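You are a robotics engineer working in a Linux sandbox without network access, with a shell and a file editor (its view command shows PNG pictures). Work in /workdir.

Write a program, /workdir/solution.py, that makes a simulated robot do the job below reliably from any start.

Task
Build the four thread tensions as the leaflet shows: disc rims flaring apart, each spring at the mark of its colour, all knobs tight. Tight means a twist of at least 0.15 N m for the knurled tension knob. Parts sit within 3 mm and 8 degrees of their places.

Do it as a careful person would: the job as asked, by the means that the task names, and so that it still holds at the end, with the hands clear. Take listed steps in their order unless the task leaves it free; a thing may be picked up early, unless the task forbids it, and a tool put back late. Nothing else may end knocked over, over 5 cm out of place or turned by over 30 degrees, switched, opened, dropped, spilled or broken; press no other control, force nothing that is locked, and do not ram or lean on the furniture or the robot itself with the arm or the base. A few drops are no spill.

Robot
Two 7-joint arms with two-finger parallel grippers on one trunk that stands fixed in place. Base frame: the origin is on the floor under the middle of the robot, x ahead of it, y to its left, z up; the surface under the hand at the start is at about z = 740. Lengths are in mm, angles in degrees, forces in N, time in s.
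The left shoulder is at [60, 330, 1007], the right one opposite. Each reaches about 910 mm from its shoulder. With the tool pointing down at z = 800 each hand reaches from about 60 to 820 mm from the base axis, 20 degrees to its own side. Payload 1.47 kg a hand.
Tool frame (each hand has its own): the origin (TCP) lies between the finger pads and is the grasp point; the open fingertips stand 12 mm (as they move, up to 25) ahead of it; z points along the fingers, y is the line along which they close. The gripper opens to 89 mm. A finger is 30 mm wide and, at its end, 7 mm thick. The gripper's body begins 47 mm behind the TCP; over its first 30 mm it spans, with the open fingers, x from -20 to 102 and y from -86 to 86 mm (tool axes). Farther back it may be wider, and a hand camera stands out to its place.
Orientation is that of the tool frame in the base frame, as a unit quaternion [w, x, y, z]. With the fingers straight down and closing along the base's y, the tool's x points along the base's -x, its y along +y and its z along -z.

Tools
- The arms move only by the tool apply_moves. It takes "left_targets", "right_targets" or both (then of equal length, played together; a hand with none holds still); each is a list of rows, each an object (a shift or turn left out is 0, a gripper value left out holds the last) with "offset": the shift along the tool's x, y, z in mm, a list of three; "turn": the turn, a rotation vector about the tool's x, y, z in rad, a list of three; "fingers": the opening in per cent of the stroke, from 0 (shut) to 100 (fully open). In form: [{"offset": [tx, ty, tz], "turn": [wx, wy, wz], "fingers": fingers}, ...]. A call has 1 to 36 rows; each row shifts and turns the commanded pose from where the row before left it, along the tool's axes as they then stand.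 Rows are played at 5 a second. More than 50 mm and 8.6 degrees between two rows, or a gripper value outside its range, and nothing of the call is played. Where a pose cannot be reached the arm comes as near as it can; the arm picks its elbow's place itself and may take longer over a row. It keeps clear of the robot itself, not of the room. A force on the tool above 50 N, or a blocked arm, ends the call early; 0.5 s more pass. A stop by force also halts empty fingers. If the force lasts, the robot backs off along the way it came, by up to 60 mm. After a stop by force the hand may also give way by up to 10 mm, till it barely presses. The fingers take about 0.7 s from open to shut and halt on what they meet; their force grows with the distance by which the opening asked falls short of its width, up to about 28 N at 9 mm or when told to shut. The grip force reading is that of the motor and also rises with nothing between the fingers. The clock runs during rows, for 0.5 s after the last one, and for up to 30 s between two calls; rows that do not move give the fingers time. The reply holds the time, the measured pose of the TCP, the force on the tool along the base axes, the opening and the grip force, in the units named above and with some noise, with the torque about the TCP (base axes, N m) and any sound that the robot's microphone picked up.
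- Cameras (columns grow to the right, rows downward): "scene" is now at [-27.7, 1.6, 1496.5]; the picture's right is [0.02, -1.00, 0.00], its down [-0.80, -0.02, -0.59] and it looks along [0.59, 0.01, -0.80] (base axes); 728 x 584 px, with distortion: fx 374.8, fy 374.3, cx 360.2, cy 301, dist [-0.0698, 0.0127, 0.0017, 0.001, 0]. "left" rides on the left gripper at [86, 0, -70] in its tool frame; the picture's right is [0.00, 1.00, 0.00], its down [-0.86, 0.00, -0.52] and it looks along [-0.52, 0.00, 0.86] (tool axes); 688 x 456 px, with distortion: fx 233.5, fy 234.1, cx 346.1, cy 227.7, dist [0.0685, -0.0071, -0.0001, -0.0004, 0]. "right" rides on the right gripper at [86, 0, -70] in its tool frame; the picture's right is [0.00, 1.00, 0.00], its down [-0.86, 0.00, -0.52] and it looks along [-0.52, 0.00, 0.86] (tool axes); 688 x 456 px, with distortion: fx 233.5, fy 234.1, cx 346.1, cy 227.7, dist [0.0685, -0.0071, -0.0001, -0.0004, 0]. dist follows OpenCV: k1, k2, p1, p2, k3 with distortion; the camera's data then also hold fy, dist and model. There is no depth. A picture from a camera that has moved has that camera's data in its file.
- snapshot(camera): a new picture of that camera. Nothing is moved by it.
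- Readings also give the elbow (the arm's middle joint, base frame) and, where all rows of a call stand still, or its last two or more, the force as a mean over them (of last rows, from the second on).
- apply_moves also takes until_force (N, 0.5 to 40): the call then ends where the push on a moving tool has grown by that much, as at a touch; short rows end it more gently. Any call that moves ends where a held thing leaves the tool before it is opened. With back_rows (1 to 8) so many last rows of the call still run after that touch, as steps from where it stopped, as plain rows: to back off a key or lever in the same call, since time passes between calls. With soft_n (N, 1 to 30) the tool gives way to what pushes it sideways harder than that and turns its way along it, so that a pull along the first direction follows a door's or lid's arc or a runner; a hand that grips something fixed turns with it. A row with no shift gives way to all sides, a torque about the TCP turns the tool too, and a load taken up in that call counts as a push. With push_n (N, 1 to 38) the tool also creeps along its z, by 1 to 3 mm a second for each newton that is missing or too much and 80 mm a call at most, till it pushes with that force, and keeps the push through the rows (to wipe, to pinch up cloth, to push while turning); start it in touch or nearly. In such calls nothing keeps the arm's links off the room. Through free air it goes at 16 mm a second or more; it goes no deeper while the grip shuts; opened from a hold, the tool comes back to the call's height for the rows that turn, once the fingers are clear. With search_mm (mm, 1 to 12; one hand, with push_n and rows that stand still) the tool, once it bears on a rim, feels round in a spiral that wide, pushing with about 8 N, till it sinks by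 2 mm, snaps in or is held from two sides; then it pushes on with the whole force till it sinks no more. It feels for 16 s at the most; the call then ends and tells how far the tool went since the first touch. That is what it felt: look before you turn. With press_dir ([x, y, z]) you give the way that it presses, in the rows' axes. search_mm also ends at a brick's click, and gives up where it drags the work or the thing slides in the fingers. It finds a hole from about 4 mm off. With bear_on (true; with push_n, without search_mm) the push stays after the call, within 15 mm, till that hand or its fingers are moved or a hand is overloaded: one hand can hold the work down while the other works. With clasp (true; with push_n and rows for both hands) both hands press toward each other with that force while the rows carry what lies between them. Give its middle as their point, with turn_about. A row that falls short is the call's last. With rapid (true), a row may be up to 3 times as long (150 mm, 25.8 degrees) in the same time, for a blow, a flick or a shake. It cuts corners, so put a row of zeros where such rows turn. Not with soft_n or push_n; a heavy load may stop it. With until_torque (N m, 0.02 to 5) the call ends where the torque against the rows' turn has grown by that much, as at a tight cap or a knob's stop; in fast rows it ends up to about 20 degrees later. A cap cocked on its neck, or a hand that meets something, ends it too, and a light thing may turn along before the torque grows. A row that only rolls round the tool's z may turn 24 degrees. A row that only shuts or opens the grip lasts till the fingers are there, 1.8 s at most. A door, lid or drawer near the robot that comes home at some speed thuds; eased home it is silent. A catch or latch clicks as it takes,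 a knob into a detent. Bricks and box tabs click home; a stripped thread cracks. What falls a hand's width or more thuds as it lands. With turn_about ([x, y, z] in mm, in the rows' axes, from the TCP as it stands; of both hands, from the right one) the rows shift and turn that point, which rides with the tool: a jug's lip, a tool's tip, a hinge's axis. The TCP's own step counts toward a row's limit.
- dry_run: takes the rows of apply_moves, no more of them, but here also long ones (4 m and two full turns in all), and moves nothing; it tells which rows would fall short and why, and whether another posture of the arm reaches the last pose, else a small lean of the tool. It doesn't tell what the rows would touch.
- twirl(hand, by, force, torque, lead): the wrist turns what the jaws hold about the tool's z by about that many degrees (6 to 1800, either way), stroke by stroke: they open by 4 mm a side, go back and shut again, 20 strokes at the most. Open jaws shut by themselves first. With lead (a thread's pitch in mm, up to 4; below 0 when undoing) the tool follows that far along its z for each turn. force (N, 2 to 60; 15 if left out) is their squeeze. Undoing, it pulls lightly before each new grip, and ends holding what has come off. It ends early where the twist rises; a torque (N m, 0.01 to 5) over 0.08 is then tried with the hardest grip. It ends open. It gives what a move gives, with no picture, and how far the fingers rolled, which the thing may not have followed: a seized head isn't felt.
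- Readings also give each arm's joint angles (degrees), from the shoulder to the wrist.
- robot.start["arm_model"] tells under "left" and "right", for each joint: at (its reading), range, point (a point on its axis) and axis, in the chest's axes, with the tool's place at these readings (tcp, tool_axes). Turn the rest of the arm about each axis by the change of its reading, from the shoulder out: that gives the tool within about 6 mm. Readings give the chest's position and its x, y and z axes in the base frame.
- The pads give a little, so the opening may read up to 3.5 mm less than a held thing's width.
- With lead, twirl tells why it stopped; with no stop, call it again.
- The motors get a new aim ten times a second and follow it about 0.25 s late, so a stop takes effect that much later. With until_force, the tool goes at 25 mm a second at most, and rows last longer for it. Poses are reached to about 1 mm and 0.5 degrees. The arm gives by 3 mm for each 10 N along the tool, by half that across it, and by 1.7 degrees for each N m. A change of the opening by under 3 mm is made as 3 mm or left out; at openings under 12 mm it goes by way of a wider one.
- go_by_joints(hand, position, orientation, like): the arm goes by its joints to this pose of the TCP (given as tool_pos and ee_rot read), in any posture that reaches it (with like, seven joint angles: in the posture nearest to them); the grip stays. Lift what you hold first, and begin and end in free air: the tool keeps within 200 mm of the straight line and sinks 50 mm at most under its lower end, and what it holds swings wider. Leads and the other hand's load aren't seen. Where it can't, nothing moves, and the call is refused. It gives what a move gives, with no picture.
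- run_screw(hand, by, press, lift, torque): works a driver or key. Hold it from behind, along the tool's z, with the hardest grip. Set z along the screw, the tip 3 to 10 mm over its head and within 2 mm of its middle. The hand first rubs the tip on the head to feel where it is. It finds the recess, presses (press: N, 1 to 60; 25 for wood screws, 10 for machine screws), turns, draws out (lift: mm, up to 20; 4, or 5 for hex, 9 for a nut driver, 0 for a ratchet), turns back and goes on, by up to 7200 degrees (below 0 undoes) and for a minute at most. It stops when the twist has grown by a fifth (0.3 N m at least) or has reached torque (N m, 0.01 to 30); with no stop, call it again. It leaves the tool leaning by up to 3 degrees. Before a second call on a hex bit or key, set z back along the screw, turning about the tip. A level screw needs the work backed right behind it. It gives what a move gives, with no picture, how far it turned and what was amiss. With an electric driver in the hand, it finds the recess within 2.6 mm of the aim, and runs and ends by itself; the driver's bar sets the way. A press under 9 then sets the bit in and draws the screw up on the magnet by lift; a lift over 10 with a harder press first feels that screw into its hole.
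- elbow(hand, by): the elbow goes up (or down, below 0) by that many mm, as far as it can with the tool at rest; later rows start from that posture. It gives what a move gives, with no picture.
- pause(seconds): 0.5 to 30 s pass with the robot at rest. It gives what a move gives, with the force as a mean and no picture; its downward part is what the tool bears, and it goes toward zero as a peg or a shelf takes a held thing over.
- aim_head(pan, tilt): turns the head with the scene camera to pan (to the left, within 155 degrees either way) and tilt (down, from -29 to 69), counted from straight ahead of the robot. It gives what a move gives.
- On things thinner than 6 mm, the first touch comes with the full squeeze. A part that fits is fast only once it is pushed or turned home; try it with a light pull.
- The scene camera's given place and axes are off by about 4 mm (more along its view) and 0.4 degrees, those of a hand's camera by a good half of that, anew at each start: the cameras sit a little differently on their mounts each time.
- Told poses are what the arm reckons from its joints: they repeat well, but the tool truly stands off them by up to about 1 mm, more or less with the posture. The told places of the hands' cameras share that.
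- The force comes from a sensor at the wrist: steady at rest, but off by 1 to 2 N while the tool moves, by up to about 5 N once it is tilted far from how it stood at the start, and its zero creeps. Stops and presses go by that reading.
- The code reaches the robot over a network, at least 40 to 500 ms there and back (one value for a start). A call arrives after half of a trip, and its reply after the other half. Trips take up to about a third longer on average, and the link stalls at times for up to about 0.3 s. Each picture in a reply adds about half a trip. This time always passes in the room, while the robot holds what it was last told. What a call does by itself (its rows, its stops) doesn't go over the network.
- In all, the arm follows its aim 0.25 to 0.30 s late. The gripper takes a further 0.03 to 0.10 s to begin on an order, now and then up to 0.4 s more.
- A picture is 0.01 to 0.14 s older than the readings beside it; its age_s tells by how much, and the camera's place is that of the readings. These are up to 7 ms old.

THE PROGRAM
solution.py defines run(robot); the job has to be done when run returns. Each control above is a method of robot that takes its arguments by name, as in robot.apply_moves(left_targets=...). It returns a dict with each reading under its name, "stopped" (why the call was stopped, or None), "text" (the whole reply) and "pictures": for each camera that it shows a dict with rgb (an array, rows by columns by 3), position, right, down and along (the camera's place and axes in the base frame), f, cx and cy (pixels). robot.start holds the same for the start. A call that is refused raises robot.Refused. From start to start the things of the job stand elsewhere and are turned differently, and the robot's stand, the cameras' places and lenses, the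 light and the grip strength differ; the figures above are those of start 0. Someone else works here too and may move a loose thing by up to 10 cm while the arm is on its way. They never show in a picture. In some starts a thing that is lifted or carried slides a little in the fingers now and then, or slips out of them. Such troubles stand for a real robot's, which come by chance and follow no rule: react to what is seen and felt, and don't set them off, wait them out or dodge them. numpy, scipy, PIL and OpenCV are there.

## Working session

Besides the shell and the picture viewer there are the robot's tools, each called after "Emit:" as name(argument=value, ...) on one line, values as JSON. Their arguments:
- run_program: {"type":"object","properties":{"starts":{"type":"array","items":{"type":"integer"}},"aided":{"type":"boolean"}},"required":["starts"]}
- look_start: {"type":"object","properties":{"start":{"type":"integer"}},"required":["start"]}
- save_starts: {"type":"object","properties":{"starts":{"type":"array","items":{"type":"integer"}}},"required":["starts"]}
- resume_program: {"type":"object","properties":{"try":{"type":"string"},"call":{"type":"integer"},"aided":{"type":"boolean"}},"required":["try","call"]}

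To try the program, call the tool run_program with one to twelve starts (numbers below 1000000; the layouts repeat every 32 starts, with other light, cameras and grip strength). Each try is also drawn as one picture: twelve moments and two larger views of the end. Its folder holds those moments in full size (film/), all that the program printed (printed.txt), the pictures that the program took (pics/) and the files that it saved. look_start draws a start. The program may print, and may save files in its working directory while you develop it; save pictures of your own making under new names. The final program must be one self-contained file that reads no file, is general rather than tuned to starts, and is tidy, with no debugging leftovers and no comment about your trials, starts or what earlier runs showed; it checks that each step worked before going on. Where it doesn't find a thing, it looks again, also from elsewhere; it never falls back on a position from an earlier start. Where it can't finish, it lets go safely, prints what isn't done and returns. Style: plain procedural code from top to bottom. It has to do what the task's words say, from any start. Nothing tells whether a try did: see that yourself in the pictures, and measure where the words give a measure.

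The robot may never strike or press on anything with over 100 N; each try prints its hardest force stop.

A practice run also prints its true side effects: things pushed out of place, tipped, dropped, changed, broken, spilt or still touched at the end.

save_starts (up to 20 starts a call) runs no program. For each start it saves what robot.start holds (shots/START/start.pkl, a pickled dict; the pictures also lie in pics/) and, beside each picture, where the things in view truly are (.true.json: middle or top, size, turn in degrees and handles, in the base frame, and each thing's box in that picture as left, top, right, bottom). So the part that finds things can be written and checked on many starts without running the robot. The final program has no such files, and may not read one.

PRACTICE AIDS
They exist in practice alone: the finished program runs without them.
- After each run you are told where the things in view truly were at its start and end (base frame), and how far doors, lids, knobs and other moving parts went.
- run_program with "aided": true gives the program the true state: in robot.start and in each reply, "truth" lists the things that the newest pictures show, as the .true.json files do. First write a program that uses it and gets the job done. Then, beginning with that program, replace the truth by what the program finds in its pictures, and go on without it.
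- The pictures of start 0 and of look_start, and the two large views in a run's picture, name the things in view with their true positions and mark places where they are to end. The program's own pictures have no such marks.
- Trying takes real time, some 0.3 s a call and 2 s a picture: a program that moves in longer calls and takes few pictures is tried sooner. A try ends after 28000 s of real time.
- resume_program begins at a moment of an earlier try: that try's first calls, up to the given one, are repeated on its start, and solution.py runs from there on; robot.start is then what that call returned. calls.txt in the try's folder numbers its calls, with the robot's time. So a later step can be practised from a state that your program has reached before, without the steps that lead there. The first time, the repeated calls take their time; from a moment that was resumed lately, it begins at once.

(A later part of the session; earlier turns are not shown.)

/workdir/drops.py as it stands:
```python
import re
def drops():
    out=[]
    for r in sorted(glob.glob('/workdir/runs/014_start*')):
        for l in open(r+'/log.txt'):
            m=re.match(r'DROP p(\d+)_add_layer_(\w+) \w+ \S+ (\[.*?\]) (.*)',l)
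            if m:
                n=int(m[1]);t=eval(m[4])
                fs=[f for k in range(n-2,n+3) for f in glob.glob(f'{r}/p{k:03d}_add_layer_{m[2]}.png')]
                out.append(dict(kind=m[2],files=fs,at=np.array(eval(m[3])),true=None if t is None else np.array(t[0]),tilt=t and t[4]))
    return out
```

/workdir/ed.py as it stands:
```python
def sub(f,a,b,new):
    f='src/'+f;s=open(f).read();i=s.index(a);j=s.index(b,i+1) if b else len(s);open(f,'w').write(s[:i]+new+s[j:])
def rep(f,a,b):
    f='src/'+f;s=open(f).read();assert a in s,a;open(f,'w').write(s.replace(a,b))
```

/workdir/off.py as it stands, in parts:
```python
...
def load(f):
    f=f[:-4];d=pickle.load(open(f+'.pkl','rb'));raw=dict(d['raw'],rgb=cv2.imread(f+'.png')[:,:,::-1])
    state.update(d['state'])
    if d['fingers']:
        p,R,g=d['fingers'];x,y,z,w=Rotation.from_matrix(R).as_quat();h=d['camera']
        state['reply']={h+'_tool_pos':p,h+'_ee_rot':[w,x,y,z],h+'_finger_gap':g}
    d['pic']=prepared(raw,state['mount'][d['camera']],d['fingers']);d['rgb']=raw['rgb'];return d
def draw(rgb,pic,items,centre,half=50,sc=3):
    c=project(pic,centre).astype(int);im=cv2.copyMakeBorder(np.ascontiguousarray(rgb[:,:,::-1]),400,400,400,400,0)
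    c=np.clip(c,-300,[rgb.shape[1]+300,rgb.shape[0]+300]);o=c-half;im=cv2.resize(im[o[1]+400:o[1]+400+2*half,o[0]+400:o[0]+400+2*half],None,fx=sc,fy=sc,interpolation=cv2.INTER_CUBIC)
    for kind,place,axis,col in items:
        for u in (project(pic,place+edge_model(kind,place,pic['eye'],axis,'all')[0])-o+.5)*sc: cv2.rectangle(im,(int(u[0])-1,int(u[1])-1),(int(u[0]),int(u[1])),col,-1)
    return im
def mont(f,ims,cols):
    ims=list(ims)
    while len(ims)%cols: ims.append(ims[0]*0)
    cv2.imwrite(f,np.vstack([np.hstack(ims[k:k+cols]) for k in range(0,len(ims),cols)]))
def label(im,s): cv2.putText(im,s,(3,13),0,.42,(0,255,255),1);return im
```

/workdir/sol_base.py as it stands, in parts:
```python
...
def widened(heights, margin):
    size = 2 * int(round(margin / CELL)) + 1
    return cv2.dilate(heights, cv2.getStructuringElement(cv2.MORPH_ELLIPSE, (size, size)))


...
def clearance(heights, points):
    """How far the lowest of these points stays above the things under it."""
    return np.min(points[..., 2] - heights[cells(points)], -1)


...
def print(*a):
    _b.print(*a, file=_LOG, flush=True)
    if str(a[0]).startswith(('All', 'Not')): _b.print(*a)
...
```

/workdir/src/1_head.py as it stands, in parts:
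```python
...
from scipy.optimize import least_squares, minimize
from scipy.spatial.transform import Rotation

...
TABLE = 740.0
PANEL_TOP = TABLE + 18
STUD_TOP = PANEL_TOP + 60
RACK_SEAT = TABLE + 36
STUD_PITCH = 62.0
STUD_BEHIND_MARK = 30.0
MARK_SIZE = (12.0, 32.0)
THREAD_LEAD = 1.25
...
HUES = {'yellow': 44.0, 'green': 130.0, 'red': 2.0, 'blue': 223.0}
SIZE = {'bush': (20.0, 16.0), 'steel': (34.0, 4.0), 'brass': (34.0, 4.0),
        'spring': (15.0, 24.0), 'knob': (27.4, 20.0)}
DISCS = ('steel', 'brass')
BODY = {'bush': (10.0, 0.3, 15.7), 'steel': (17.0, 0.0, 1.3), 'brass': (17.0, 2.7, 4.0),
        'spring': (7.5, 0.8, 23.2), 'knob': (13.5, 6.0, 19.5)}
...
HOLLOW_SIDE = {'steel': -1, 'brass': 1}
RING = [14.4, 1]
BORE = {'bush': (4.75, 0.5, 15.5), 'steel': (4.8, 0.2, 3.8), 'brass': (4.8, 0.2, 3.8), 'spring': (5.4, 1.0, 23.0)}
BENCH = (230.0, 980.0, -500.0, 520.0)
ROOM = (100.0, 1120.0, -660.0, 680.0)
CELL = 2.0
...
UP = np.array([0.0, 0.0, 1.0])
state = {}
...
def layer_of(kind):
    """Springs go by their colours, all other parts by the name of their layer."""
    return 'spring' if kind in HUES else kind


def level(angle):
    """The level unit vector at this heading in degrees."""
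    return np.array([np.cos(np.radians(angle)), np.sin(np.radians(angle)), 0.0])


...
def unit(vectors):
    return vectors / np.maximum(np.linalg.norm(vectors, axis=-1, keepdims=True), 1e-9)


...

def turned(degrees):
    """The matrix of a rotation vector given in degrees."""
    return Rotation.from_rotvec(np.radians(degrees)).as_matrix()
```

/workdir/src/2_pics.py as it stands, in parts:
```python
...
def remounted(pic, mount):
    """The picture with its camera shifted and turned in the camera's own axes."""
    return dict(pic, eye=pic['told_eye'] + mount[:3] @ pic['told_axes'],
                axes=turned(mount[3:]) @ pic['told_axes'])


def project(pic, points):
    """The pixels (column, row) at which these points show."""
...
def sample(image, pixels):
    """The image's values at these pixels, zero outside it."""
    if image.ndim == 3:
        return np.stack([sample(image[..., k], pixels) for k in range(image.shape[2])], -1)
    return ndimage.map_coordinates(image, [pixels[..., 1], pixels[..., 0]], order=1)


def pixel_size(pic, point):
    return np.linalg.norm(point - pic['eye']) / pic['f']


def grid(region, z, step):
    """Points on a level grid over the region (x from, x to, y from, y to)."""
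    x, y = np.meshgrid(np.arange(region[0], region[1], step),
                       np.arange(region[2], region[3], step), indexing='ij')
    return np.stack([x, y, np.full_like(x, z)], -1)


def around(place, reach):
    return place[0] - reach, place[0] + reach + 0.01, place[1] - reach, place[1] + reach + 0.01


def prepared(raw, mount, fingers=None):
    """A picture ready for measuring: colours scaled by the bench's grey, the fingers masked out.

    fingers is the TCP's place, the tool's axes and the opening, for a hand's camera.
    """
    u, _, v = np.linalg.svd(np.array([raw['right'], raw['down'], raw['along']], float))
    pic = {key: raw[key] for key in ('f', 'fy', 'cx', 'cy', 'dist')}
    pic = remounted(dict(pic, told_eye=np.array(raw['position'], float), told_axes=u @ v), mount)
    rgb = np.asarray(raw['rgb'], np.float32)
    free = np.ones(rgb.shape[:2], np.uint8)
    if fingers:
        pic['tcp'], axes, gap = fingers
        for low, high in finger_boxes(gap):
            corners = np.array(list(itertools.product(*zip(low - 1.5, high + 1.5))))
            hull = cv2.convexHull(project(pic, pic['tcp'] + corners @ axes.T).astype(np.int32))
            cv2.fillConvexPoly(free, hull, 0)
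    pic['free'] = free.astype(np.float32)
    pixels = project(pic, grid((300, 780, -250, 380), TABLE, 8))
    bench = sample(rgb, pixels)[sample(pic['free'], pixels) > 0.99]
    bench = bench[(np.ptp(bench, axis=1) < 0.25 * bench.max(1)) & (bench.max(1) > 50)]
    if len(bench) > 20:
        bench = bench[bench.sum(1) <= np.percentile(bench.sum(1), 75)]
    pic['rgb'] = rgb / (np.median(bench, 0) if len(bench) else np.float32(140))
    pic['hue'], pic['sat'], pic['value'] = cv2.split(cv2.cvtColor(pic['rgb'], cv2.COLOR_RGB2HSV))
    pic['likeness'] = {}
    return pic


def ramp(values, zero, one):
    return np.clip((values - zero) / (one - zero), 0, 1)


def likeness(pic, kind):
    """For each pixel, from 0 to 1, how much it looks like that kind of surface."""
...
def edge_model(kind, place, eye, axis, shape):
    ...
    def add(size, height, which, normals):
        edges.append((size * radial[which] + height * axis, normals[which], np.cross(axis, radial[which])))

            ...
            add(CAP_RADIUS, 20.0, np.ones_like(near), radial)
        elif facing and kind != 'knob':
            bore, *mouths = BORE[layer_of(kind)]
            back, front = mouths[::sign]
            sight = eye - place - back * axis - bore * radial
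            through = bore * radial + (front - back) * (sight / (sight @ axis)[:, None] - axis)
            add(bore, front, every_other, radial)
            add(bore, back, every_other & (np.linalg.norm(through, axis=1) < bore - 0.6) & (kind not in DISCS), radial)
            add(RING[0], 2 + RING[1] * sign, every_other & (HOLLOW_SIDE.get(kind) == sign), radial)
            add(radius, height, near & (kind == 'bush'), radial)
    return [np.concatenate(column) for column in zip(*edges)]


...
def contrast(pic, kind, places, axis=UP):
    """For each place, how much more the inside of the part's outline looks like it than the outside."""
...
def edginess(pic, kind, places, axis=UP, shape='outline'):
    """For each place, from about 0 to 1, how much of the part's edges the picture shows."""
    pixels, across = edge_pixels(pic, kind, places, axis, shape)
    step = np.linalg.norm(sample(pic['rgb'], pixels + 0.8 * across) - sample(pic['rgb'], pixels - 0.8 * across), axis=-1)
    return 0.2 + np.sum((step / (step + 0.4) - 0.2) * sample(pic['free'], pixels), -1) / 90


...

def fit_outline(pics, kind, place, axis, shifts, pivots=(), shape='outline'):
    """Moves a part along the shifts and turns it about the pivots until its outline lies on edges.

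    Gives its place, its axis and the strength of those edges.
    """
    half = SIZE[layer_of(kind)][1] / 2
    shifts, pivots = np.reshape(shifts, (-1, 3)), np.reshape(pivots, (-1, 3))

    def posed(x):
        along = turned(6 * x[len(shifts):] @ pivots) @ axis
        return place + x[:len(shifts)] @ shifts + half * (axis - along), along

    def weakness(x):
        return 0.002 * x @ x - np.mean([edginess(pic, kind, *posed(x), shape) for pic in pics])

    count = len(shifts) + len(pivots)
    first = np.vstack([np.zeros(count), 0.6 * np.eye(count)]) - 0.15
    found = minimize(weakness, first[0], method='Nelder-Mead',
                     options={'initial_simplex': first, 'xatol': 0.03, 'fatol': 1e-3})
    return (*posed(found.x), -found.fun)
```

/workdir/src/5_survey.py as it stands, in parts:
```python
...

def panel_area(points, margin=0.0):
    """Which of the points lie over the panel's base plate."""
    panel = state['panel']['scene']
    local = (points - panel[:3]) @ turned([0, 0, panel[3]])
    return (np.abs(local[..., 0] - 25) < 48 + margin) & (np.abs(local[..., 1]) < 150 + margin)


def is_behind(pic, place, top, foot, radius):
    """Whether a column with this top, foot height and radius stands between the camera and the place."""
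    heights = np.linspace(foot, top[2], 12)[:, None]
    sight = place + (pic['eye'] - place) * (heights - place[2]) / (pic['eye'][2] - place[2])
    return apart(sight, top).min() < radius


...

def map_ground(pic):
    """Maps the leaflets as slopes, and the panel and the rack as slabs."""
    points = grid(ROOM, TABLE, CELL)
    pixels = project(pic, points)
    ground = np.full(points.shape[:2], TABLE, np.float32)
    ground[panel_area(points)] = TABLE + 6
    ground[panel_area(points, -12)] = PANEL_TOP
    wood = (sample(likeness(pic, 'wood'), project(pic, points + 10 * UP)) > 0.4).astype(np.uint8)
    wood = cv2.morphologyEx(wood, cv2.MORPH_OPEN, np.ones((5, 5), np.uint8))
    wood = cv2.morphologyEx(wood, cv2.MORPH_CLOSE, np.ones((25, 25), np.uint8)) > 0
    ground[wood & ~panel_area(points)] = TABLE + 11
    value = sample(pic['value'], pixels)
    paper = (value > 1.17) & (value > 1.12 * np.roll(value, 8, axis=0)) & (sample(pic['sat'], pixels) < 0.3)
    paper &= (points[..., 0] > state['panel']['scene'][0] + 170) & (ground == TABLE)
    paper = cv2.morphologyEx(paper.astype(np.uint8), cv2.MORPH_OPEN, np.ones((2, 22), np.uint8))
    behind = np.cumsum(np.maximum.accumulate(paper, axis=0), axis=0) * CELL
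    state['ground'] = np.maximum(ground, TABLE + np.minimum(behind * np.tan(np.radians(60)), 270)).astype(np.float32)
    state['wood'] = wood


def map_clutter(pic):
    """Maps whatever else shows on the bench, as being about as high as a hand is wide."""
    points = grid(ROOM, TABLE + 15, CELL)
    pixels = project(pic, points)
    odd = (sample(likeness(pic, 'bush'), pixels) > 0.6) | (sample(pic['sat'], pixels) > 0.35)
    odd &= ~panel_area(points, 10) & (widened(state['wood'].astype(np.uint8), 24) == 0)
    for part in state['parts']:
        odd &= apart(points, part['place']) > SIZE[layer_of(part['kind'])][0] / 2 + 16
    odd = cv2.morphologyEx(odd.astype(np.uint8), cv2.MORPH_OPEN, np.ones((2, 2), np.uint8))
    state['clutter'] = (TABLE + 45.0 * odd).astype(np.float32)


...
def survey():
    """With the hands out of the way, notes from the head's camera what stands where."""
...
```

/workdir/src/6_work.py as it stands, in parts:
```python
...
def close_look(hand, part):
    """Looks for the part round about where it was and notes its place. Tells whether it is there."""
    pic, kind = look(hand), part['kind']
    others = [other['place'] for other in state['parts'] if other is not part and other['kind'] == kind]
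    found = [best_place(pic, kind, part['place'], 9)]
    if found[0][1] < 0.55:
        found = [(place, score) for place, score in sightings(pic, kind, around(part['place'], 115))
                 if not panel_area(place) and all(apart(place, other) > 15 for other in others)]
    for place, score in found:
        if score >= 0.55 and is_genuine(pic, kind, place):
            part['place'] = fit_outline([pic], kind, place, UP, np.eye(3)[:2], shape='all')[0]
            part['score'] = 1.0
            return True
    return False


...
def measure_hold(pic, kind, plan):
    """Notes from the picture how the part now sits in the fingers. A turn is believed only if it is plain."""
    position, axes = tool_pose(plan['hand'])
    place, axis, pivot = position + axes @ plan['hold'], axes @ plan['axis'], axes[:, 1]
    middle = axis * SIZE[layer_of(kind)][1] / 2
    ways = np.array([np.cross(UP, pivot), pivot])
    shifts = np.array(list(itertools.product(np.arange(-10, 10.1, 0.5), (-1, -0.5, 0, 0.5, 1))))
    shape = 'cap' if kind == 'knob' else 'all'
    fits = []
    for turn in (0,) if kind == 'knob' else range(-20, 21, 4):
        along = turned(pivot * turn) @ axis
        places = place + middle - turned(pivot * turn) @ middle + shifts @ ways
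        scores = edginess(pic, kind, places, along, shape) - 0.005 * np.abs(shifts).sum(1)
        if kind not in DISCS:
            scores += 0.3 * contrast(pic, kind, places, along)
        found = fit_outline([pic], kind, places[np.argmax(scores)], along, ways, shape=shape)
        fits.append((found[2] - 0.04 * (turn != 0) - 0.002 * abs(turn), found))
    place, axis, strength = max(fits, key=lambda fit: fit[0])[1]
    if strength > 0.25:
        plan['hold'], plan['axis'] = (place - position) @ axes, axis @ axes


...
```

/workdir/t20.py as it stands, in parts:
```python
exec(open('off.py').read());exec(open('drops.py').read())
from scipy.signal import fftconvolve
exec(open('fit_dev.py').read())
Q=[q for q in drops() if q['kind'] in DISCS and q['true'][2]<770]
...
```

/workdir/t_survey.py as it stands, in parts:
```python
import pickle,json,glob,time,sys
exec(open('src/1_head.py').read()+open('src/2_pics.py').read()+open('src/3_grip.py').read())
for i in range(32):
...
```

```bash
cd /workdir && python3 - <<'E'
exec(open('ed.py').read())
rep('2_pics.py',"add(RING[0], 2 + RING[1] * sign,","add(GROOVES[1], 2 + sign,")
rep('1_head.py',"RING = [14.4, 1]\n","GROOVES = (9.75, 14.4)\n")
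sub('5_survey.py',"def panel_area","def is_behind",'''def panel_area(points, margin=0.0, size=PLATE):
    """Which of the points lie over the panel's base plate, or over its body."""
    panel = state['panel']['scene']
    local = (points - panel[:3]) @ turned([0, 0, panel[3]])
    return (local[..., 0] > size[0] - margin) & (local[..., 0] < size[1] + margin) & (np.abs(local[..., 1]) < size[2] + margin)


''')
rep('1_head.py',"MARK_SIZE =","PLATE = (-16.0, 76.0, 144.0)\nPANEL = (-8.0, 58.0, 124.0)\nMARK_SIZE =")
sub('5_survey.py',"def map_ground","def map_clutter",'''def map_leaflets(pic):
    """Maps the leaflets as slopes that rise from where the bench's grey turns to white."""
    points = grid(ROOM, TABLE, CELL)
    pixels = project(pic, points)
    value = sample(pic['value'], pixels)
    paper = (value > 1.17) & (value > 1.12 * np.roll(value, 8, axis=0)) & (sample(pic['sat'], pixels) < 0.3)
    paper &= (points[..., 0] > state['panel']['scene'][0] + 170) & ~state['rack']
    paper = cv2.morphologyEx(paper.astype(np.uint8), cv2.MORPH_CLOSE, np.ones((1, 23), np.uint8))
    paper = cv2.morphologyEx(paper, cv2.MORPH_OPEN, np.ones((2, 45), np.uint8))
    behind = np.cumsum(np.maximum.accumulate(paper, axis=0), axis=0) * CELL
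    state['leaflets'] = TABLE + np.minimum(behind * np.tan(np.radians(60)), 270)


def map_rack(pics):
    """Maps the wooden rack, as far as these pictures show where it stands."""
    points = grid(ROOM, RACK_TOP, CELL)
    wood = np.max([sample(likeness(pic, 'wood'), project(pic, points)) for pic in pics], 0) > 0.4
    wood &= np.abs((points - state['panel']['scene'][:3])[..., :2] - [170, 0]).max(-1) < 330
    wood = cv2.morphologyEx(wood.astype(np.uint8), cv2.MORPH_OPEN, np.ones((5, 5), np.uint8))
    wood = cv2.morphologyEx(wood, cv2.MORPH_CLOSE, np.ones((25, 25), np.uint8))
    outlines = cv2.findContours(wood, cv2.RETR_EXTERNAL, cv2.CHAIN_APPROX_SIMPLE)[0]
    boxes = [cv2.minAreaRect(outline) for outline in outlines]
    state['boxes'] = boxes
    state['rack'] = wood > 0


def ground():
    """A map of the surfaces on which a part can rest."""
    points = grid(ROOM, TABLE, CELL)
    slabs = [state['leaflets'], RACK_TOP * state['rack'], PLATE_TOP * panel_area(points), PANEL_TOP * panel_area(points, size=PANEL)]
    return np.max(slabs, 0).astype(np.float32)


def map_ground(pic):
    map_rack([pic])
    map_leaflets(pic)
    state['ground'] = ground()
    state['wood'] = state['rack']


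''')
rep('1_head.py',"RACK_SEAT =","PLATE_TOP = TABLE + 6\nRACK_TOP = TABLE + 10\nRACK_SEAT =")
E
cat > t9.py <<'E'
exec(open('off.py').read())
ims=[]
for f in sys.argv[1:]:
    d=load(f);state['working']=set();state['parts']=[];state['pins']=[];state['refuted']=[]
    look=lambda c:d['pic']
    survey();pic=remounted(d['pic'],state['mount']['scene'])
    pts=grid(ROOM,TABLE,CELL);px=project(pic,pts).astype(np.float32)
    im=cv2.remap(np.ascontiguousarray(d['rgb'][:,:,::-1]),px[...,0],px[...,1],1)
    g=state['ground'];e=(g!=cv2.erode(g,np.ones((3,3))))&(cv2.erode(g,np.ones((3,3)))<TABLE+3);im[e]=(255,0,255)
    im=np.ascontiguousarray(im[::-1,::-1])
    print(f[5:17],[np.round(2*np.sort(b[1])).tolist() for b in state.get('boxes',[])],end=' ')
    ims.append(label(im[80:290,110:490].copy(),f[5:17]))
mont('v/m1.png',ims,5)
E
python3 t9.py runs/01[35]_*/p01[89]_survey_scene.png runs/012_start[01]/p01[89]_survey_scene.png
```

```text
013_start10/ [[123.0, 260.0]] 013_start11/ [[8.0, 8.0], [122.0, 259.0]] 013_start12/ [[126.0, 264.0]] 013_start13/ [[14.0, 16.0], [122.0, 260.0]] 013_start2/p [[12.0, 14.0], [124.0, 263.0]] 013_start3/p [[122.0, 260.0]] 013_start4/p [[12.0, 14.0], [125.0, 263.0]] 013_start5/p [[10.0, 14.0], [121.0, 260.0]] 013_start6/p [[122.0, 259.0]] 013_start7/p [[10.0, 14.0], [122.0, 260.0]] 013_start8/p [[8.0, 10.0], [122.0, 259.0]] 013_start9/p [[10.0, 14.0], [124.0, 264.0]] 015_start14/ [[12.0, 14.0], [123.0, 262.0]] 015_start15/ [[10.0, 12.0], [121.0, 259.0]] 015_start16/ [[8.0, 10.0], [124.0, 260.0]] 015_start17/ [[10.0, 14.0], [121.0, 258.0]] 015_start18/ [[123.0, 261.0]] 015_start19/ [[12.0, 14.0], [125.0, 266.0]] 015_start20/ [[124.0, 262.0]] 015_start21/ [[12.0, 14.0], [122.0, 256.0]] 015_start22/ [[12.0, 14.0], [120.0, 258.0]] 015_start23/ [[125.0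, 261.0]] 015_start24/ [[12.0, 16.0], [120.0, 256.0]] 015_start25/ [[12.0, 14.0], [125.0, 262.0]] 012_start0/p [[124.0, 263.0]] 012_start1/p [[124.0, 262.0]] 
```

View /workdir/v/m1.png

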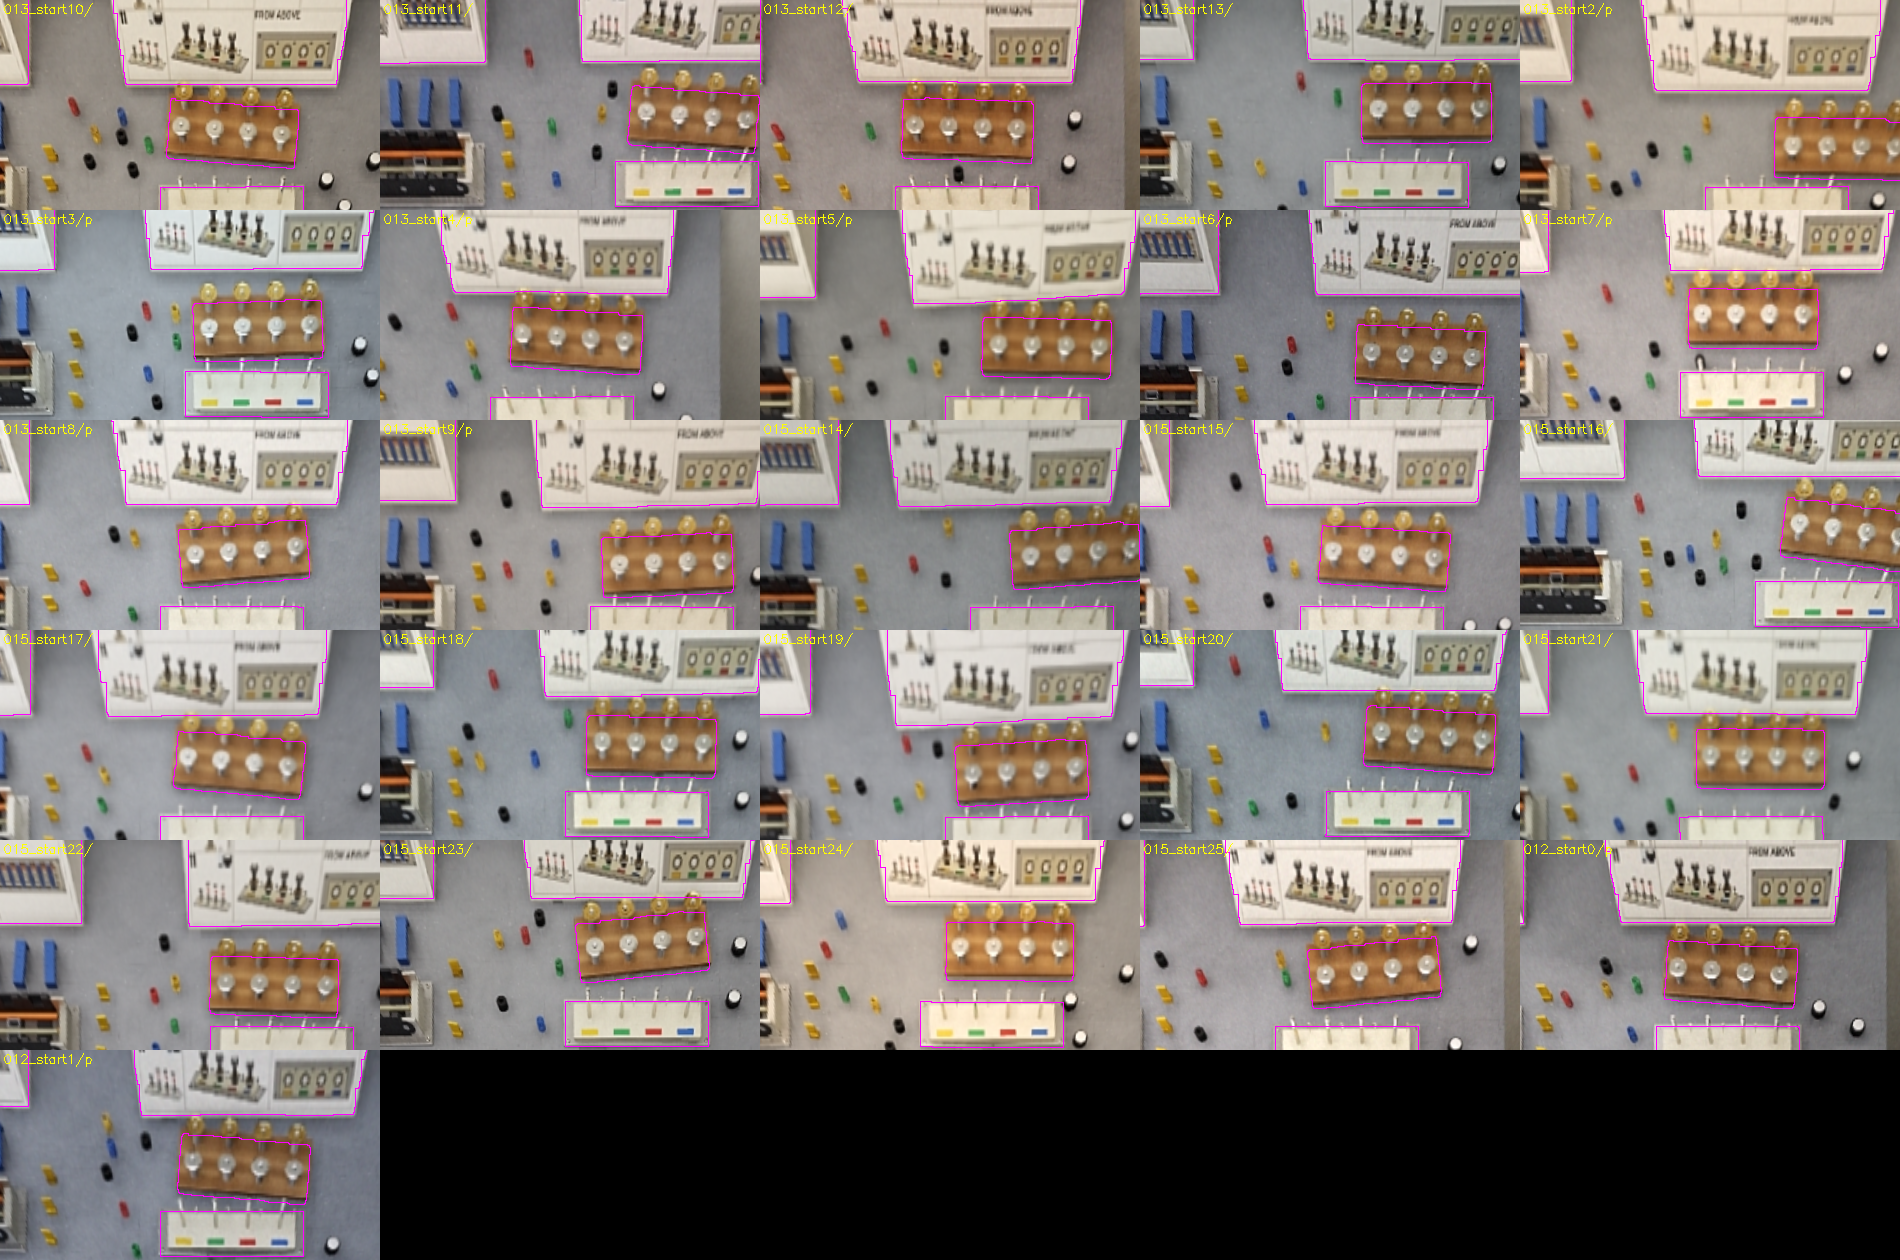

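```bash
cd /workdir && python3 - <<'E'
exec(open('ed.py').read())
rep('1_head.py',"from scipy.spatial","from scipy.signal import fftconvolve\nfrom scipy.spatial")
rep('1_head.py','''def turned(degrees):''','''def lean_of(axis):
    """The angle between an axis and straight up."""
    return np.degrees(np.arccos(np.clip(axis[2], -1, 1)))


def square_to(axis):
    """Two unit vectors that stand square to the axis and to each other."""
    first = unit(np.cross(axis, np.eye(3)[np.argmin(np.abs(axis))]))
    return np.array([first, np.cross(axis, first)])


def rings(middle, axis, radii):
    """Rings of points round an axis, as an array of radii by angles."""
    angles = np.radians(np.arange(0, 360, 15))
    return middle + np.multiply.outer(radii, np.stack([np.cos(angles), np.sin(angles)], 1) @ square_to(axis))


def hull(kind, axis):
    """The points on which a part can rest, from its place."""
    (radius, low, high), height = BODY[layer_of(kind)], SIZE[layer_of(kind)][1]
    ends = [(radius, low), (radius, high), (min(radius, 10), 0), (min(radius, 10), height)]
    return np.concatenate([rings(along * axis, axis, size) for size, along in ends])


def middle_of(kind, place, axis):
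    """The middle of the part's widest stretch, by which it is gripped."""
    return place + np.mean(BODY[layer_of(kind)][1:]) * axis


def turned(degrees):''')
rep('2_pics.py',"""            hull = cv2.convexHull(project(pic, pic['tcp'] + corners @ axes.T).astype(np.int32))
            cv2.fillConvexPoly(free, hull, 0)""","""            pixels = project(pic, pic['tcp'] + corners @ axes.T)
            cv2.fillConvexPoly(free, cv2.convexHull(pixels.astype(np.int32)), 0)""")
sub('2_pics.py',"def fit_outline",None,'''def refined(merit, kind, place, axis, shifts, pivots=()):
    """Moves a part along the shifts and turns it about the pivots to the most merit. Gives place, axis and merit."""
    half = SIZE[layer_of(kind)][1] / 2
    shifts, pivots = np.reshape(shifts, (-1, 3)), np.reshape(pivots, (-1, 3))

    def posed(x):
        along = turned(6 * x[len(shifts):] @ pivots) @ axis
        return place + x[:len(shifts)] @ shifts + half * (axis - along), along

    count = len(shifts) + len(pivots)
    first = np.vstack([np.zeros(count), 0.6 * np.eye(count)]) - 0.15
    found = minimize(lambda x: 0.002 * x @ x - merit(*posed(x)), first[0], method='Nelder-Mead',
                     options={'initial_simplex': first, 'xatol': 0.03, 'fatol': 1e-3})
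    return (*posed(found.x), -found.fun)


def fit_edges(pic, kind, place, axis, shifts, shape='all'):
    return refined(lambda *pose: edginess(pic, kind, *pose, shape), kind, place, axis, shifts)


# ---------------------------------------------------------------- parts that lie anyhow

def ring_kernel(low, high, step, wave=0):
    """Weights on a ring between two radii; with a wave they are complex and wind round it that often."""
    x, y = np.meshgrid(*[np.arange(-14, 15) * step] * 2, indexing='ij')
    ring = (np.hypot(x, y) >= low) & (np.hypot(x, y) <= high)
    return ring * np.exp(1j * wave * np.arctan2(y, x)) / ring.sum()


def presence(pic, kind, points, step):
    """For each point of a level grid, how much its surroundings look like such a part.

    Discs are known by their rim and hole, all else as a patch of its colour.
    """
    pixels = project(pic, points)
    like = sample(likeness(pic, 'bush' if kind == 'knob' else kind), pixels)
    if kind not in DISCS:
        like = cv2.morphologyEx(like, cv2.MORPH_CLOSE, np.ones((15, 15) if kind == 'knob' else (3, 3), np.uint8))
        size = min(SIZE[layer_of(kind)]) / step
        return ndimage.gaussian_filter(like, 0.25 * size) - ndimage.gaussian_filter(like, 0.8 * size)
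    down, across = np.gradient(sample(pic['rgb'], pixels), axis=(0, 1))
    edges = np.sum((down - 1j * across) ** 2, -1) * sample(pic['free'], pixels)
    edges /= np.abs(edges) + 0.1 * np.sqrt(np.abs(edges)) + 1e-9
    rim, hole = (np.clip(fftconvolve(edges, ring_kernel(*radii, step, 2), 'same').real, 0, 1)
                 for radii in ((14.5, 17.5), (3.6, 5.8)))
    return np.sqrt(rim * hole) * fftconvolve(like, ring_kernel(7, 14, step), 'same').real


def suspects(pics, kind, region):
    """Points in the region, at any height, round which the pictures show something like this part; best first."""
    step = 1.5
    points = np.array([grid(region, TABLE + z, step) for z in (4, 10, 16, 22, 30, 39, 52, 68, 86)])
    seen = np.array([sample(pic['free'], project(pic, points)) for pic in pics])
    scores = np.array([[presence(pic, kind, layer, step) for layer in points] for pic in pics])
    scores = np.sum(scores * seen, 0) / np.maximum(seen.sum(0), 1.5)
    peaks = (scores == ndimage.maximum_filter(scores, (17, 13, 13))) & (scores > 0.17)
    return points[peaks][np.argsort(-scores[peaks])]


def dips(pic, points, step):
    """How much darker the picture is at these points than a step before and after them."""
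    before, at, after = (np.log(sample(pic['rgb'], project(pic, points + way * step)).sum(-1) + 0.3) for way in (-1, 0, 1))
    return np.clip(np.minimum(before, after) - at, 0, 0.3)


def groove_depth(pic, place, axis):
    """How plainly a disc shows the dark line that runs round its hollow side only."""
    middle = place + (2 + np.sign((pic['eye'] - place) @ axis)) * axis
    points = rings(middle, axis, GROOVES[0] + np.arange(-1.25, 1.3, 0.25))
    return dips(pic, points, 1.5 * pixel_size(pic, place) * unit(points - middle)).max(0).mean()


def coil_depth(pic, place, axis):
    """How plainly a spring that is seen from the side shows the gaps between its coils."""
    sight = pic['eye'] - place
    points = place + 7 * unit(sight - (sight @ axis) * axis) + np.arange(4, 20, 0.5).reshape(-1, 8, 1) * axis
    return np.median(dips(pic, points, 2 * axis).max(1))


def agreement(pics, kind, places, axis):
    """For each place, how well the pictures agree with such a part lying there along this axis."""
    total = 0
    for pic in pics:
        total += edginess(pic, kind, places, axis, 'all') + contrast(pic, kind, places, axis) * (0.3 if kind == 'steel' else 1)
        if kind == 'knob':
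            facing = unit(pic['eye'] - places.reshape(-1, 3)[0]) @ axis
            boss, cap = (sample(likeness(pic, 'bush'), project(pic, places + height * axis)) for height in (2, 21.5))
            total -= 0.3 * ((1 - boss) * (facing < 0.6) + cap * (facing > -0.3))
    return total / len(pics)


def fit_pose(pics, kind, middle, leans, floor):
    """The place, axis and score of the part that best explains the pictures and does not sink into the floor."""
    def merit(places, axis):
        sunk = -clearance(floor, places[..., None, :] + hull(kind, axis))
        return agreement(pics, kind, places, axis) - 0.05 * np.maximum(sunk - 0.5, 0)

    middles = middle + np.array(list(itertools.product(*[(-3, -1.5, 0, 1.5, 3)] * 2, (-5, -2, 1, 4))))
    guesses = []
    for lean in leans:
        for turn in range(0, 360, 30 if lean % 180 else 360):
            axis = turned(lean * level(turn)) @ UP
            places = middles - middle_of(kind, 0, axis)
            scores = merit(places, axis)
            guesses.append((scores.max(), places[np.argmax(scores)], axis))
    guesses.sort(key=lambda guess: -guess[0])
    fits = [refined(merit, kind, place, axis, np.diag([1, 1, 2]), square_to(axis)) for _, place, axis in guesses[:4]]
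    return max(fits, key=lambda fit: fit[2])


def fit_part(pics, kind, middle, floor):
    """The part of this kind that the pictures show round this point, whichever way up it lies."""
    leans = np.array([0, 18, 36] if kind in DISCS else [0, 45, 90, 135, 180] if kind == 'knob' else [0, 45, 90])
    if kind in DISCS:
        place, axis, _ = fit_pose(pics, kind, middle, leans, floor)
        hollow_up = np.mean([groove_depth(pic, place, axis) for pic in pics]) > 0.028
        leans = leans if hollow_up == (HOLLOW_SIDE[kind] > 0) else 180 - leans
    place, axis, score = fit_pose(pics, kind, middle, leans, floor)
    if kind in HUES and lean_of(axis) > 30:
        score *= ramp(np.mean([coil_depth(pic, place, axis) for pic in pics]), 0.02, 0.06)
    return {'kind': kind, 'place': place, 'axis': axis, 'score': score}
''')
rep('6_work.py',"fit_outline([pic], kind, place, UP, np.eye(3)[:2], shape='all')","fit_edges(pic, kind, place, UP, np.eye(3)[:2])")
rep('6_work.py',"fit_outline([pic], kind, places[np.argmax(scores)], along, ways, shape=shape)","fit_edges(pic, kind, places[np.argmax(scores)], along, ways, shape)")
sub('5_survey.py',"def map_rack","def ground",'''def map_rack(pics, region):
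    """Maps the wooden rack within this region."""
    points = grid(ROOM, RACK_TOP, CELL)
    pixels = [project(pic, points) for pic in pics]
    seen = sum(sample(pic['free'], at) for pic, at in zip(pics, pixels))
    wood = sum(sample(likeness(pic, 'wood'), at) for pic, at in zip(pics, pixels)) > 0.5 * seen + 0.01
    wood = cv2.morphologyEx(wood.astype(np.uint8), cv2.MORPH_OPEN, np.ones((5, 5), np.uint8))
    wood = cv2.morphologyEx(wood, cv2.MORPH_CLOSE, np.ones((25, 25), np.uint8)) > 0
    state['rack'] = np.where(is_within(points, region) & (seen > 0.5), wood, state.get('rack', False))


''')
rep('5_survey.py',"map_rack([pic])","map_rack([pic], BENCH)")
rep('2_pics.py',"def prepared(",'''def is_within(points, region):
    return np.all((points[..., :2] > region[::2]) & (points[..., :2] < region[1::2]), -1)


def prepared(''')
E
cat > t16.py <<'E'
exec(open('off.py').read());exec(open('drops.py').read())
ims=[];last=None
for q in drops():
    if not eval(sys.argv[1]): continue
    r=q['files'][0].rsplit('/',1)[0]
    if r!=last:
        d=load(sorted(glob.glob(r+'/*survey*.png'))[0]);state['working']=set();state['refuted']=[];state.pop('rack',0);look=lambda c:d['pic'];survey();last=r
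    ds=[load(f) for f in q['files'][-3:]];pics=[d['pic'] for d in ds];k=q['kind']
    map_rack(pics,around(q['at'],120));floor=-widened(-ground(),4)
    t0=time.time();S=suspects(pics,k,around(q['at'],170));out=[]
    T=[np.array(t['centre']) for d in ds for t in d['truth'] if (k if k in DISCS else layer_of(k)) in t['name']]
    for s in S[:6]:
        if k in DISCS and abs(s[2]-779)<1: continue
        P=fit_part(pics,k,s,floor);p,a=P['place'],P['axis'];m=p+a*SIZE[layer_of(k)][1]/2
        it=q['true'] is not None and np.linalg.norm(m-q['true'])<8
        other=any(np.linalg.norm(m-t)<8 for t in T)
        cd=f" c{np.mean([coil_depth(pc,p,a) for pc in pics]):.2f}" if k in HUES else ''
        out.append((f"TRUE{(m-q['true']).round(1)}" if it else 'oth' if other else f"F{m.round().astype(int)}")+f" {lean_of(a):.0f} {P['score']:.2f}"+cd)
        if eval(sys.argv[2]): ims+=[label(draw(d['rgb'],d['pic'],[(k,p,a,(255,0,255))],m,half=32,sc=3),f"{k} {lean_of(a):.0f} {P['score']:.2f}") for d in ds]
    print(k,q['tilt'],len(S),' | '.join(out),flush=True)
if ims: mont(sys.argv[3],ims,9)
E
python3 t16.py "q['kind'] in DISCS and q['true'][2]<770" False > o1.txt & python3 t16.py "q['kind'] not in DISCS and q['kind']!='knob'" False > o2.txt; wait; cat o1.txt o2.txt
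```

```text
brass 154 4 TRUE[ 1.1 -2.8  0.2] 152 1.54 | F[723 -14 762] 6 0.55
brass 0 7 oth 3 0.88 | F[719  69 789] 3 0.57 | TRUE[ 0.5 -1.3  2.1] 16 1.49 | F[700  69 806] 9 0.45 | F[694  13 810] 16 0.54
brass 163 3 TRUE[ 1.6 -1.6  0.2] 161 1.61 | oth 19 1.43
steel 180 9 TRUE[0.8 0.4 0.4] 176 0.97 | F[691 -66 770] 2 0.43 | F[492 -40 756] 27 0.38 | F[679 -32 806] 12 0.32 | F[686 -49 788] 7 0.39
brass 180 6 TRUE[-0.1  0.1  0.5] 178 1.36 | F[758 -84 756] 11 0.59 | F[742 -95 804] 12 0.47 | F[746 -40 812] 35 0.45
steel 14 9 F[655  88 751] 166 0.56 | TRUE[0.  0.3 2.9] 26 0.67 | F[650  51 789] 166 0.40 | F[502 -31 760] 149 0.52
brass 25 6 TRUE[ 0.6  0.  -0.4] 27 1.59 | oth 176 0.91 | F[773   0 755] 16 0.58 | F[765  15 756] 16 0.54
brass 180 4 TRUE[ 1.4  0.3 -0.7] 174 1.43 | oth 177 0.87 | oth 21 1.27
brass 7 4 TRUE[ 1.1 -0.6 -1.1] 20 1.21 | oth 178 0.53 | oth 22 1.27 | F[712  52 788] 168 0.43
steel 0 4 TRUE[-0.3 -0.   1.1] 6 0.58 | F[ 636 -165  758] 2 0.39 | F[ 631 -140  787] 10 0.42 | F[ 628 -124  804] 13 0.30
brass 161 5 TRUE[ 0.1 -0.4 -0.5] 162 1.40 | F[ 702 -163  762] 9 0.54 | F[ 693 -140  788] 6 0.52 | F[ 688 -119  811] 15 0.41 | F[ 684 -180  806] 7 0.43
steel 17 4 TRUE[-1.   1.8  1.9] 27 0.67 | oth 4 0.49 | F[ 623 -188  804] 21 0.36
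brass 0 5 TRUE[-0.3 -0.2  4.1] 14 1.15 | F[ 701 -128  754] 15 0.51 | F[ 691 -164  801] 9 0.55
brass 35 5 TRUE[-0.9  0.7  0.4] 32 1.30 | oth 160 0.95 | oth 1 1.09 | F[ 711 -228  752] 3 0.36
steel 160 7 TRUE[ 0.4  0.6 -0.3] 161 0.85 | F[572 145 750] 141 0.27 | F[ 680 -123  807] 12 0.31 | F[698 -41 752] 3 0.36
steel 23 8 TRUE[-0.2  0.6  0.4] 25 0.77 | oth 159 0.78 | F[ 699 -171  756] 15 0.39 | F[ 680 -134  803] 14 0.32
steel 180 6 oth 160 0.91 | TRUE[-0.3  0.6 -0.1] 177 1.15 | oth 24 0.77 | F[684 103 762] 3 0.26 | F[627  82 746] 160 0.24
brass 0 5 TRUE[1.  0.6 0.1] 4 0.98 | F[742   7 806] 14 0.40 | F[747 -46 805] 5 0.46
bush 0 43 TRUE[ 1.  -2.2 -0.2] 2 1.58 | oth 0 1.66 | F[818 239 830] 94 0.44 | F[820 184 827] 47 0.45 | F[794 431 760] 47 0.38 | F[828 165 816] 43 0.27
yellow 0 24 F[510 141 765] 88 0.00 c0.00 | F[510 132 767] 98 0.00 c0.00 | TRUE[ 1.  -2.  -0.2] 2 1.66 c0.04 | F[712  73 793] 48 0.00 c0.01 | F[699  81 806] 44 0.00 c0.00 | F[690 -21 811] 84 0.41 c0.06
bush 90 28 TRUE[ 1.2 -1.8 -0.5] 90 1.64 | oth 1 1.16 | F[470 310 768] 93 0.69 | F[284  47 830] 43 0.82 | F[284 -34 830] 43 0.78 | F[284 -12 830] 42 0.76
bush 90 24 oth 89 1.69 | oth 3 0.90 | oth 79 0.69 | F[591 -91 786] 45 0.49 | F[394  79 821] 48 0.36 | F[609 201 824] 47 0.39
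bush 0 33 TRUE[ 1.6 -0.3  0.6] 1 1.57 | oth 90 0.98 | F[644 257 774] 42 0.67 | F[575 505 760] 51 0.64 | F[548 507 758] 57 0.71 | F[601 499 776] 93 0.49
green 0 3 F[510  77 767] 81 0.00 c0.00 | F[509  69 765] 90 0.00 c0.01 | TRUE[ 0.7 -2.4 -0.5] 0 1.63 c0.01
red 180 4 TRUE[ 0.9 -3.2  0.2] 2 1.55 c0.09 | F[537 124 824] 44 0.00 c0.00 | F[666 218 828] 37 0.00 c0.01 | F[675 256 821] 43 0.00 c0.00
bush 0 26 oth 6 1.24 | F[512 -29 752] 43 0.74 | oth 6 1.01 | oth 3 1.38 | F[519 -15 765] 45 0.73 | F[799  54 827] 42 0.39
yellow 0 19 TRUE[0.1 0.3 0.5] 0 1.59 c0.02 | F[690 349 752] 2 0.80 c0.02 | F[632 349 753] 12 0.96 c0.01 | F[722 116 787] 46 0.00 c0.00 | F[717  93 756] 71 0.00 c0.00 | F[831  57 799] 41 0.00 c0.00
bush 0 27 oth 1 1.50 | TRUE[ 0.  -0.3 -0.3] 1 1.49 | F[518 -76 767] 43 0.62 | F[ 549 -104  829] 85 0.46 | F[ 514 -129  829] 49 0.46 | F[ 551 -125  812] 101 0.52
bush 90 31 TRUE[ 0.3 -0.2 -0. ] 94 1.18 | F[516 -33 753] 52 0.86 | oth 1 1.57 | F[504  10 755] 90 0.77 | F[526 -74 768] 53 0.68 | F[ 599 -124  829] 38 0.42
bush 0 20 oth 1 1.52 | TRUE[ 0.3  0.3 -0.4] 1 1.46 | F[522 -69 773] 47 0.54 | F[689  32 780] 89 0.52 | F[ 550 -102  828] 84 0.48 | F[660  24 806] 48 0.41
green 90 4 TRUE[ 0.2  0.1 -0.4] 93 1.48 c0.30 | F[559  31 765] 90 0.00 c0.00 | F[521 130 825] 43 0.00 c0.00 | F[556  89 826] 47 0.00 c0.00
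red 90 6 F[559 -31 765] 90 0.00 c0.00 | TRUE[-1.9 -2.8  4.1] 90 0.87 c0.18 | F[555 -42 759] 41 0.00 c0.00 | F[698 167 829] 44 0.00 c0.00 | F[679 159 821] 47 0.00 c0.00 | F[577  15 826] 46 0.00 c0.00
bush 0 35 TRUE[ 0.5 -0.5 -0.1] 2 1.51 | oth 1 1.63 | F[ 314 -211  754] 47 0.72 | F[ 540 -246  751] 95 0.48 | F[355 -96 751] 102 0.73 | F[ 447 -224  754] 89 0.70
yellow 90 31 TRUE[-0.4 -0.1  0.9] 94 1.40 c0.28 | F[511  41 767] 101 0.00 c0.01 | F[505  30 760] 39 0.00 c0.00 | F[585   3 772] 84 0.16 c0.03 | F[639 -59 754] 103 0.00 c0.01 | F[587  -4 753] 91 0.06 c0.02
bush 0 39 TRUE[-0.2 -0.2 -0.1] 2 1.54 | oth 1 1.57 | F[801 116 830] 45 0.43 | F[811 107 816] 86 0.36 | F[584 354 822] 86 0.61 | F[809 174 817] 96 0.44
bush 90 26 TRUE[ 0.5 -0.2 -0.3] 92 1.61 | oth 1 1.57 | F[668 400 750] 87 0.38 | F[598 425 779] 89 0.63 | F[522 387 781] 97 0.92 | F[706 400 751] 84 0.34
bush 0 33 TRUE[ 0.8 -0.5 -0.4] 0 1.52 | oth 1 1.14 | F[376 -90 830] 47 0.50 | F[344 -89 752] 88 0.74 | F[ 374 -159  755] 47 0.42 | F[ 433 -160  807] 80 0.47
green 90 7 TRUE[ 0.1 -0.2 -0.8] 91 1.39 c0.30 | F[505 -29 766] 90 0.00 c0.01 | F[510 -20 765] 92 0.00 c0.01 | F[ 738 -112  812] 42 0.06 c0.03 | F[ 717 -105  830] 44 0.38 c0.06 | F[608  14 827] 42 0.00 c0.01
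red 90 7 F[662 141 764] 48 0.27 c0.04 | F[511 -81 765] 90 0.00 c0.01 | F[511 -81 765] 90 0.00 c0.01 | F[ 757 -119  806] 45 0.00 c0.00 | F[626  94 823] 49 0.00 c0.01 | F[ 739 -102  824] 89 0.00 c0.01
blue 90 11 TRUE[ 0.3  0.3 -0.5] 92 1.30 c0.22 | F[661 392 767] 55 0.00 c0.00 | F[726 392 764] 45 0.00 c0.01 | F[657 370 793] 50 0.00 c0.01 | F[652 345 823] 50 0.00 c0.00 | F[696 347 826] 48 0.00 c0.00
bush 90 12 oth 1 1.59 | TRUE[-0.4  0.3 -0.3] 91 1.59 | F[690 182 772] 89 0.68 | oth 6 0.94 | F[675 313 830] 44 0.26 | F[649 154 825] 46 0.23
yellow 180 51 TRUE[-0.4 -0.5  1.3] 1 1.58 c0.07 | F[567  47 772] 35 0.00 c0.00 | F[690 280 767] 36 0.00 c0.00 | F[753 -13 792] 37 0.36 c0.05 | F[759  42 774] 45 0.00 c0.00 | F[756  30 773] 48 0.00 c0.00
bush 180 12 oth 89 1.53 | F[693 175 770] 90 0.71 | TRUE[-0.3  0.8 -0.2] 2 1.45 | F[ 528 -114  793] 44 0.50 | F[674 145 821] 89 0.36 | F[541 -87 822] 89 0.38
bush 180 38 TRUE[0.4 0.3 0.9] 0 1.69 | oth 0 1.13 | F[534  76 761] 93 0.62 | F[875 144 821] 44 0.47 | F[867  89 826] 45 0.41 | F[880 339 808] 108 0.50
bush 0 31 TRUE[-0.1  0.3  0. ] 1 1.16 | F[ 665 -244  754] 46 0.55 | F[ 606 -267  754] 47 0.60 | F[ 415 -199  754] 91 0.63 | F[535   3 822] 95 0.34 | F[567   6 800] 87 0.52
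green 0 3 F[555 -28 760] 41 0.00 c0.01 | F[560 -19 766] 97 0.00 c0.00 | TRUE[ 0.5  0.9 -0.4] 1 1.67 c0.01
red 126 6 TRUE[-0.   0.4 -0.1] 50 1.34 c0.30 | F[587  -4 801] 44 0.00 c0.00 | F[599  21 820] 45 0.00 c0.02 | F[712  89 821] 31 0.28 c0.09 | F[723 126 823] 40 0.00 c0.00 | F[833 -10 796] 44 0.00 c0.00
blue 90 5 TRUE[ 0.6 -0.   0.1] 91 1.42 c0.30 | F[729 331 827] 91 0.00 c0.00 | F[697 328 820] 42 0.01 c0.02 | F[674 306 828] 52 0.00 c0.00 | F[628 206 823] 43 0.00 c0.00
```

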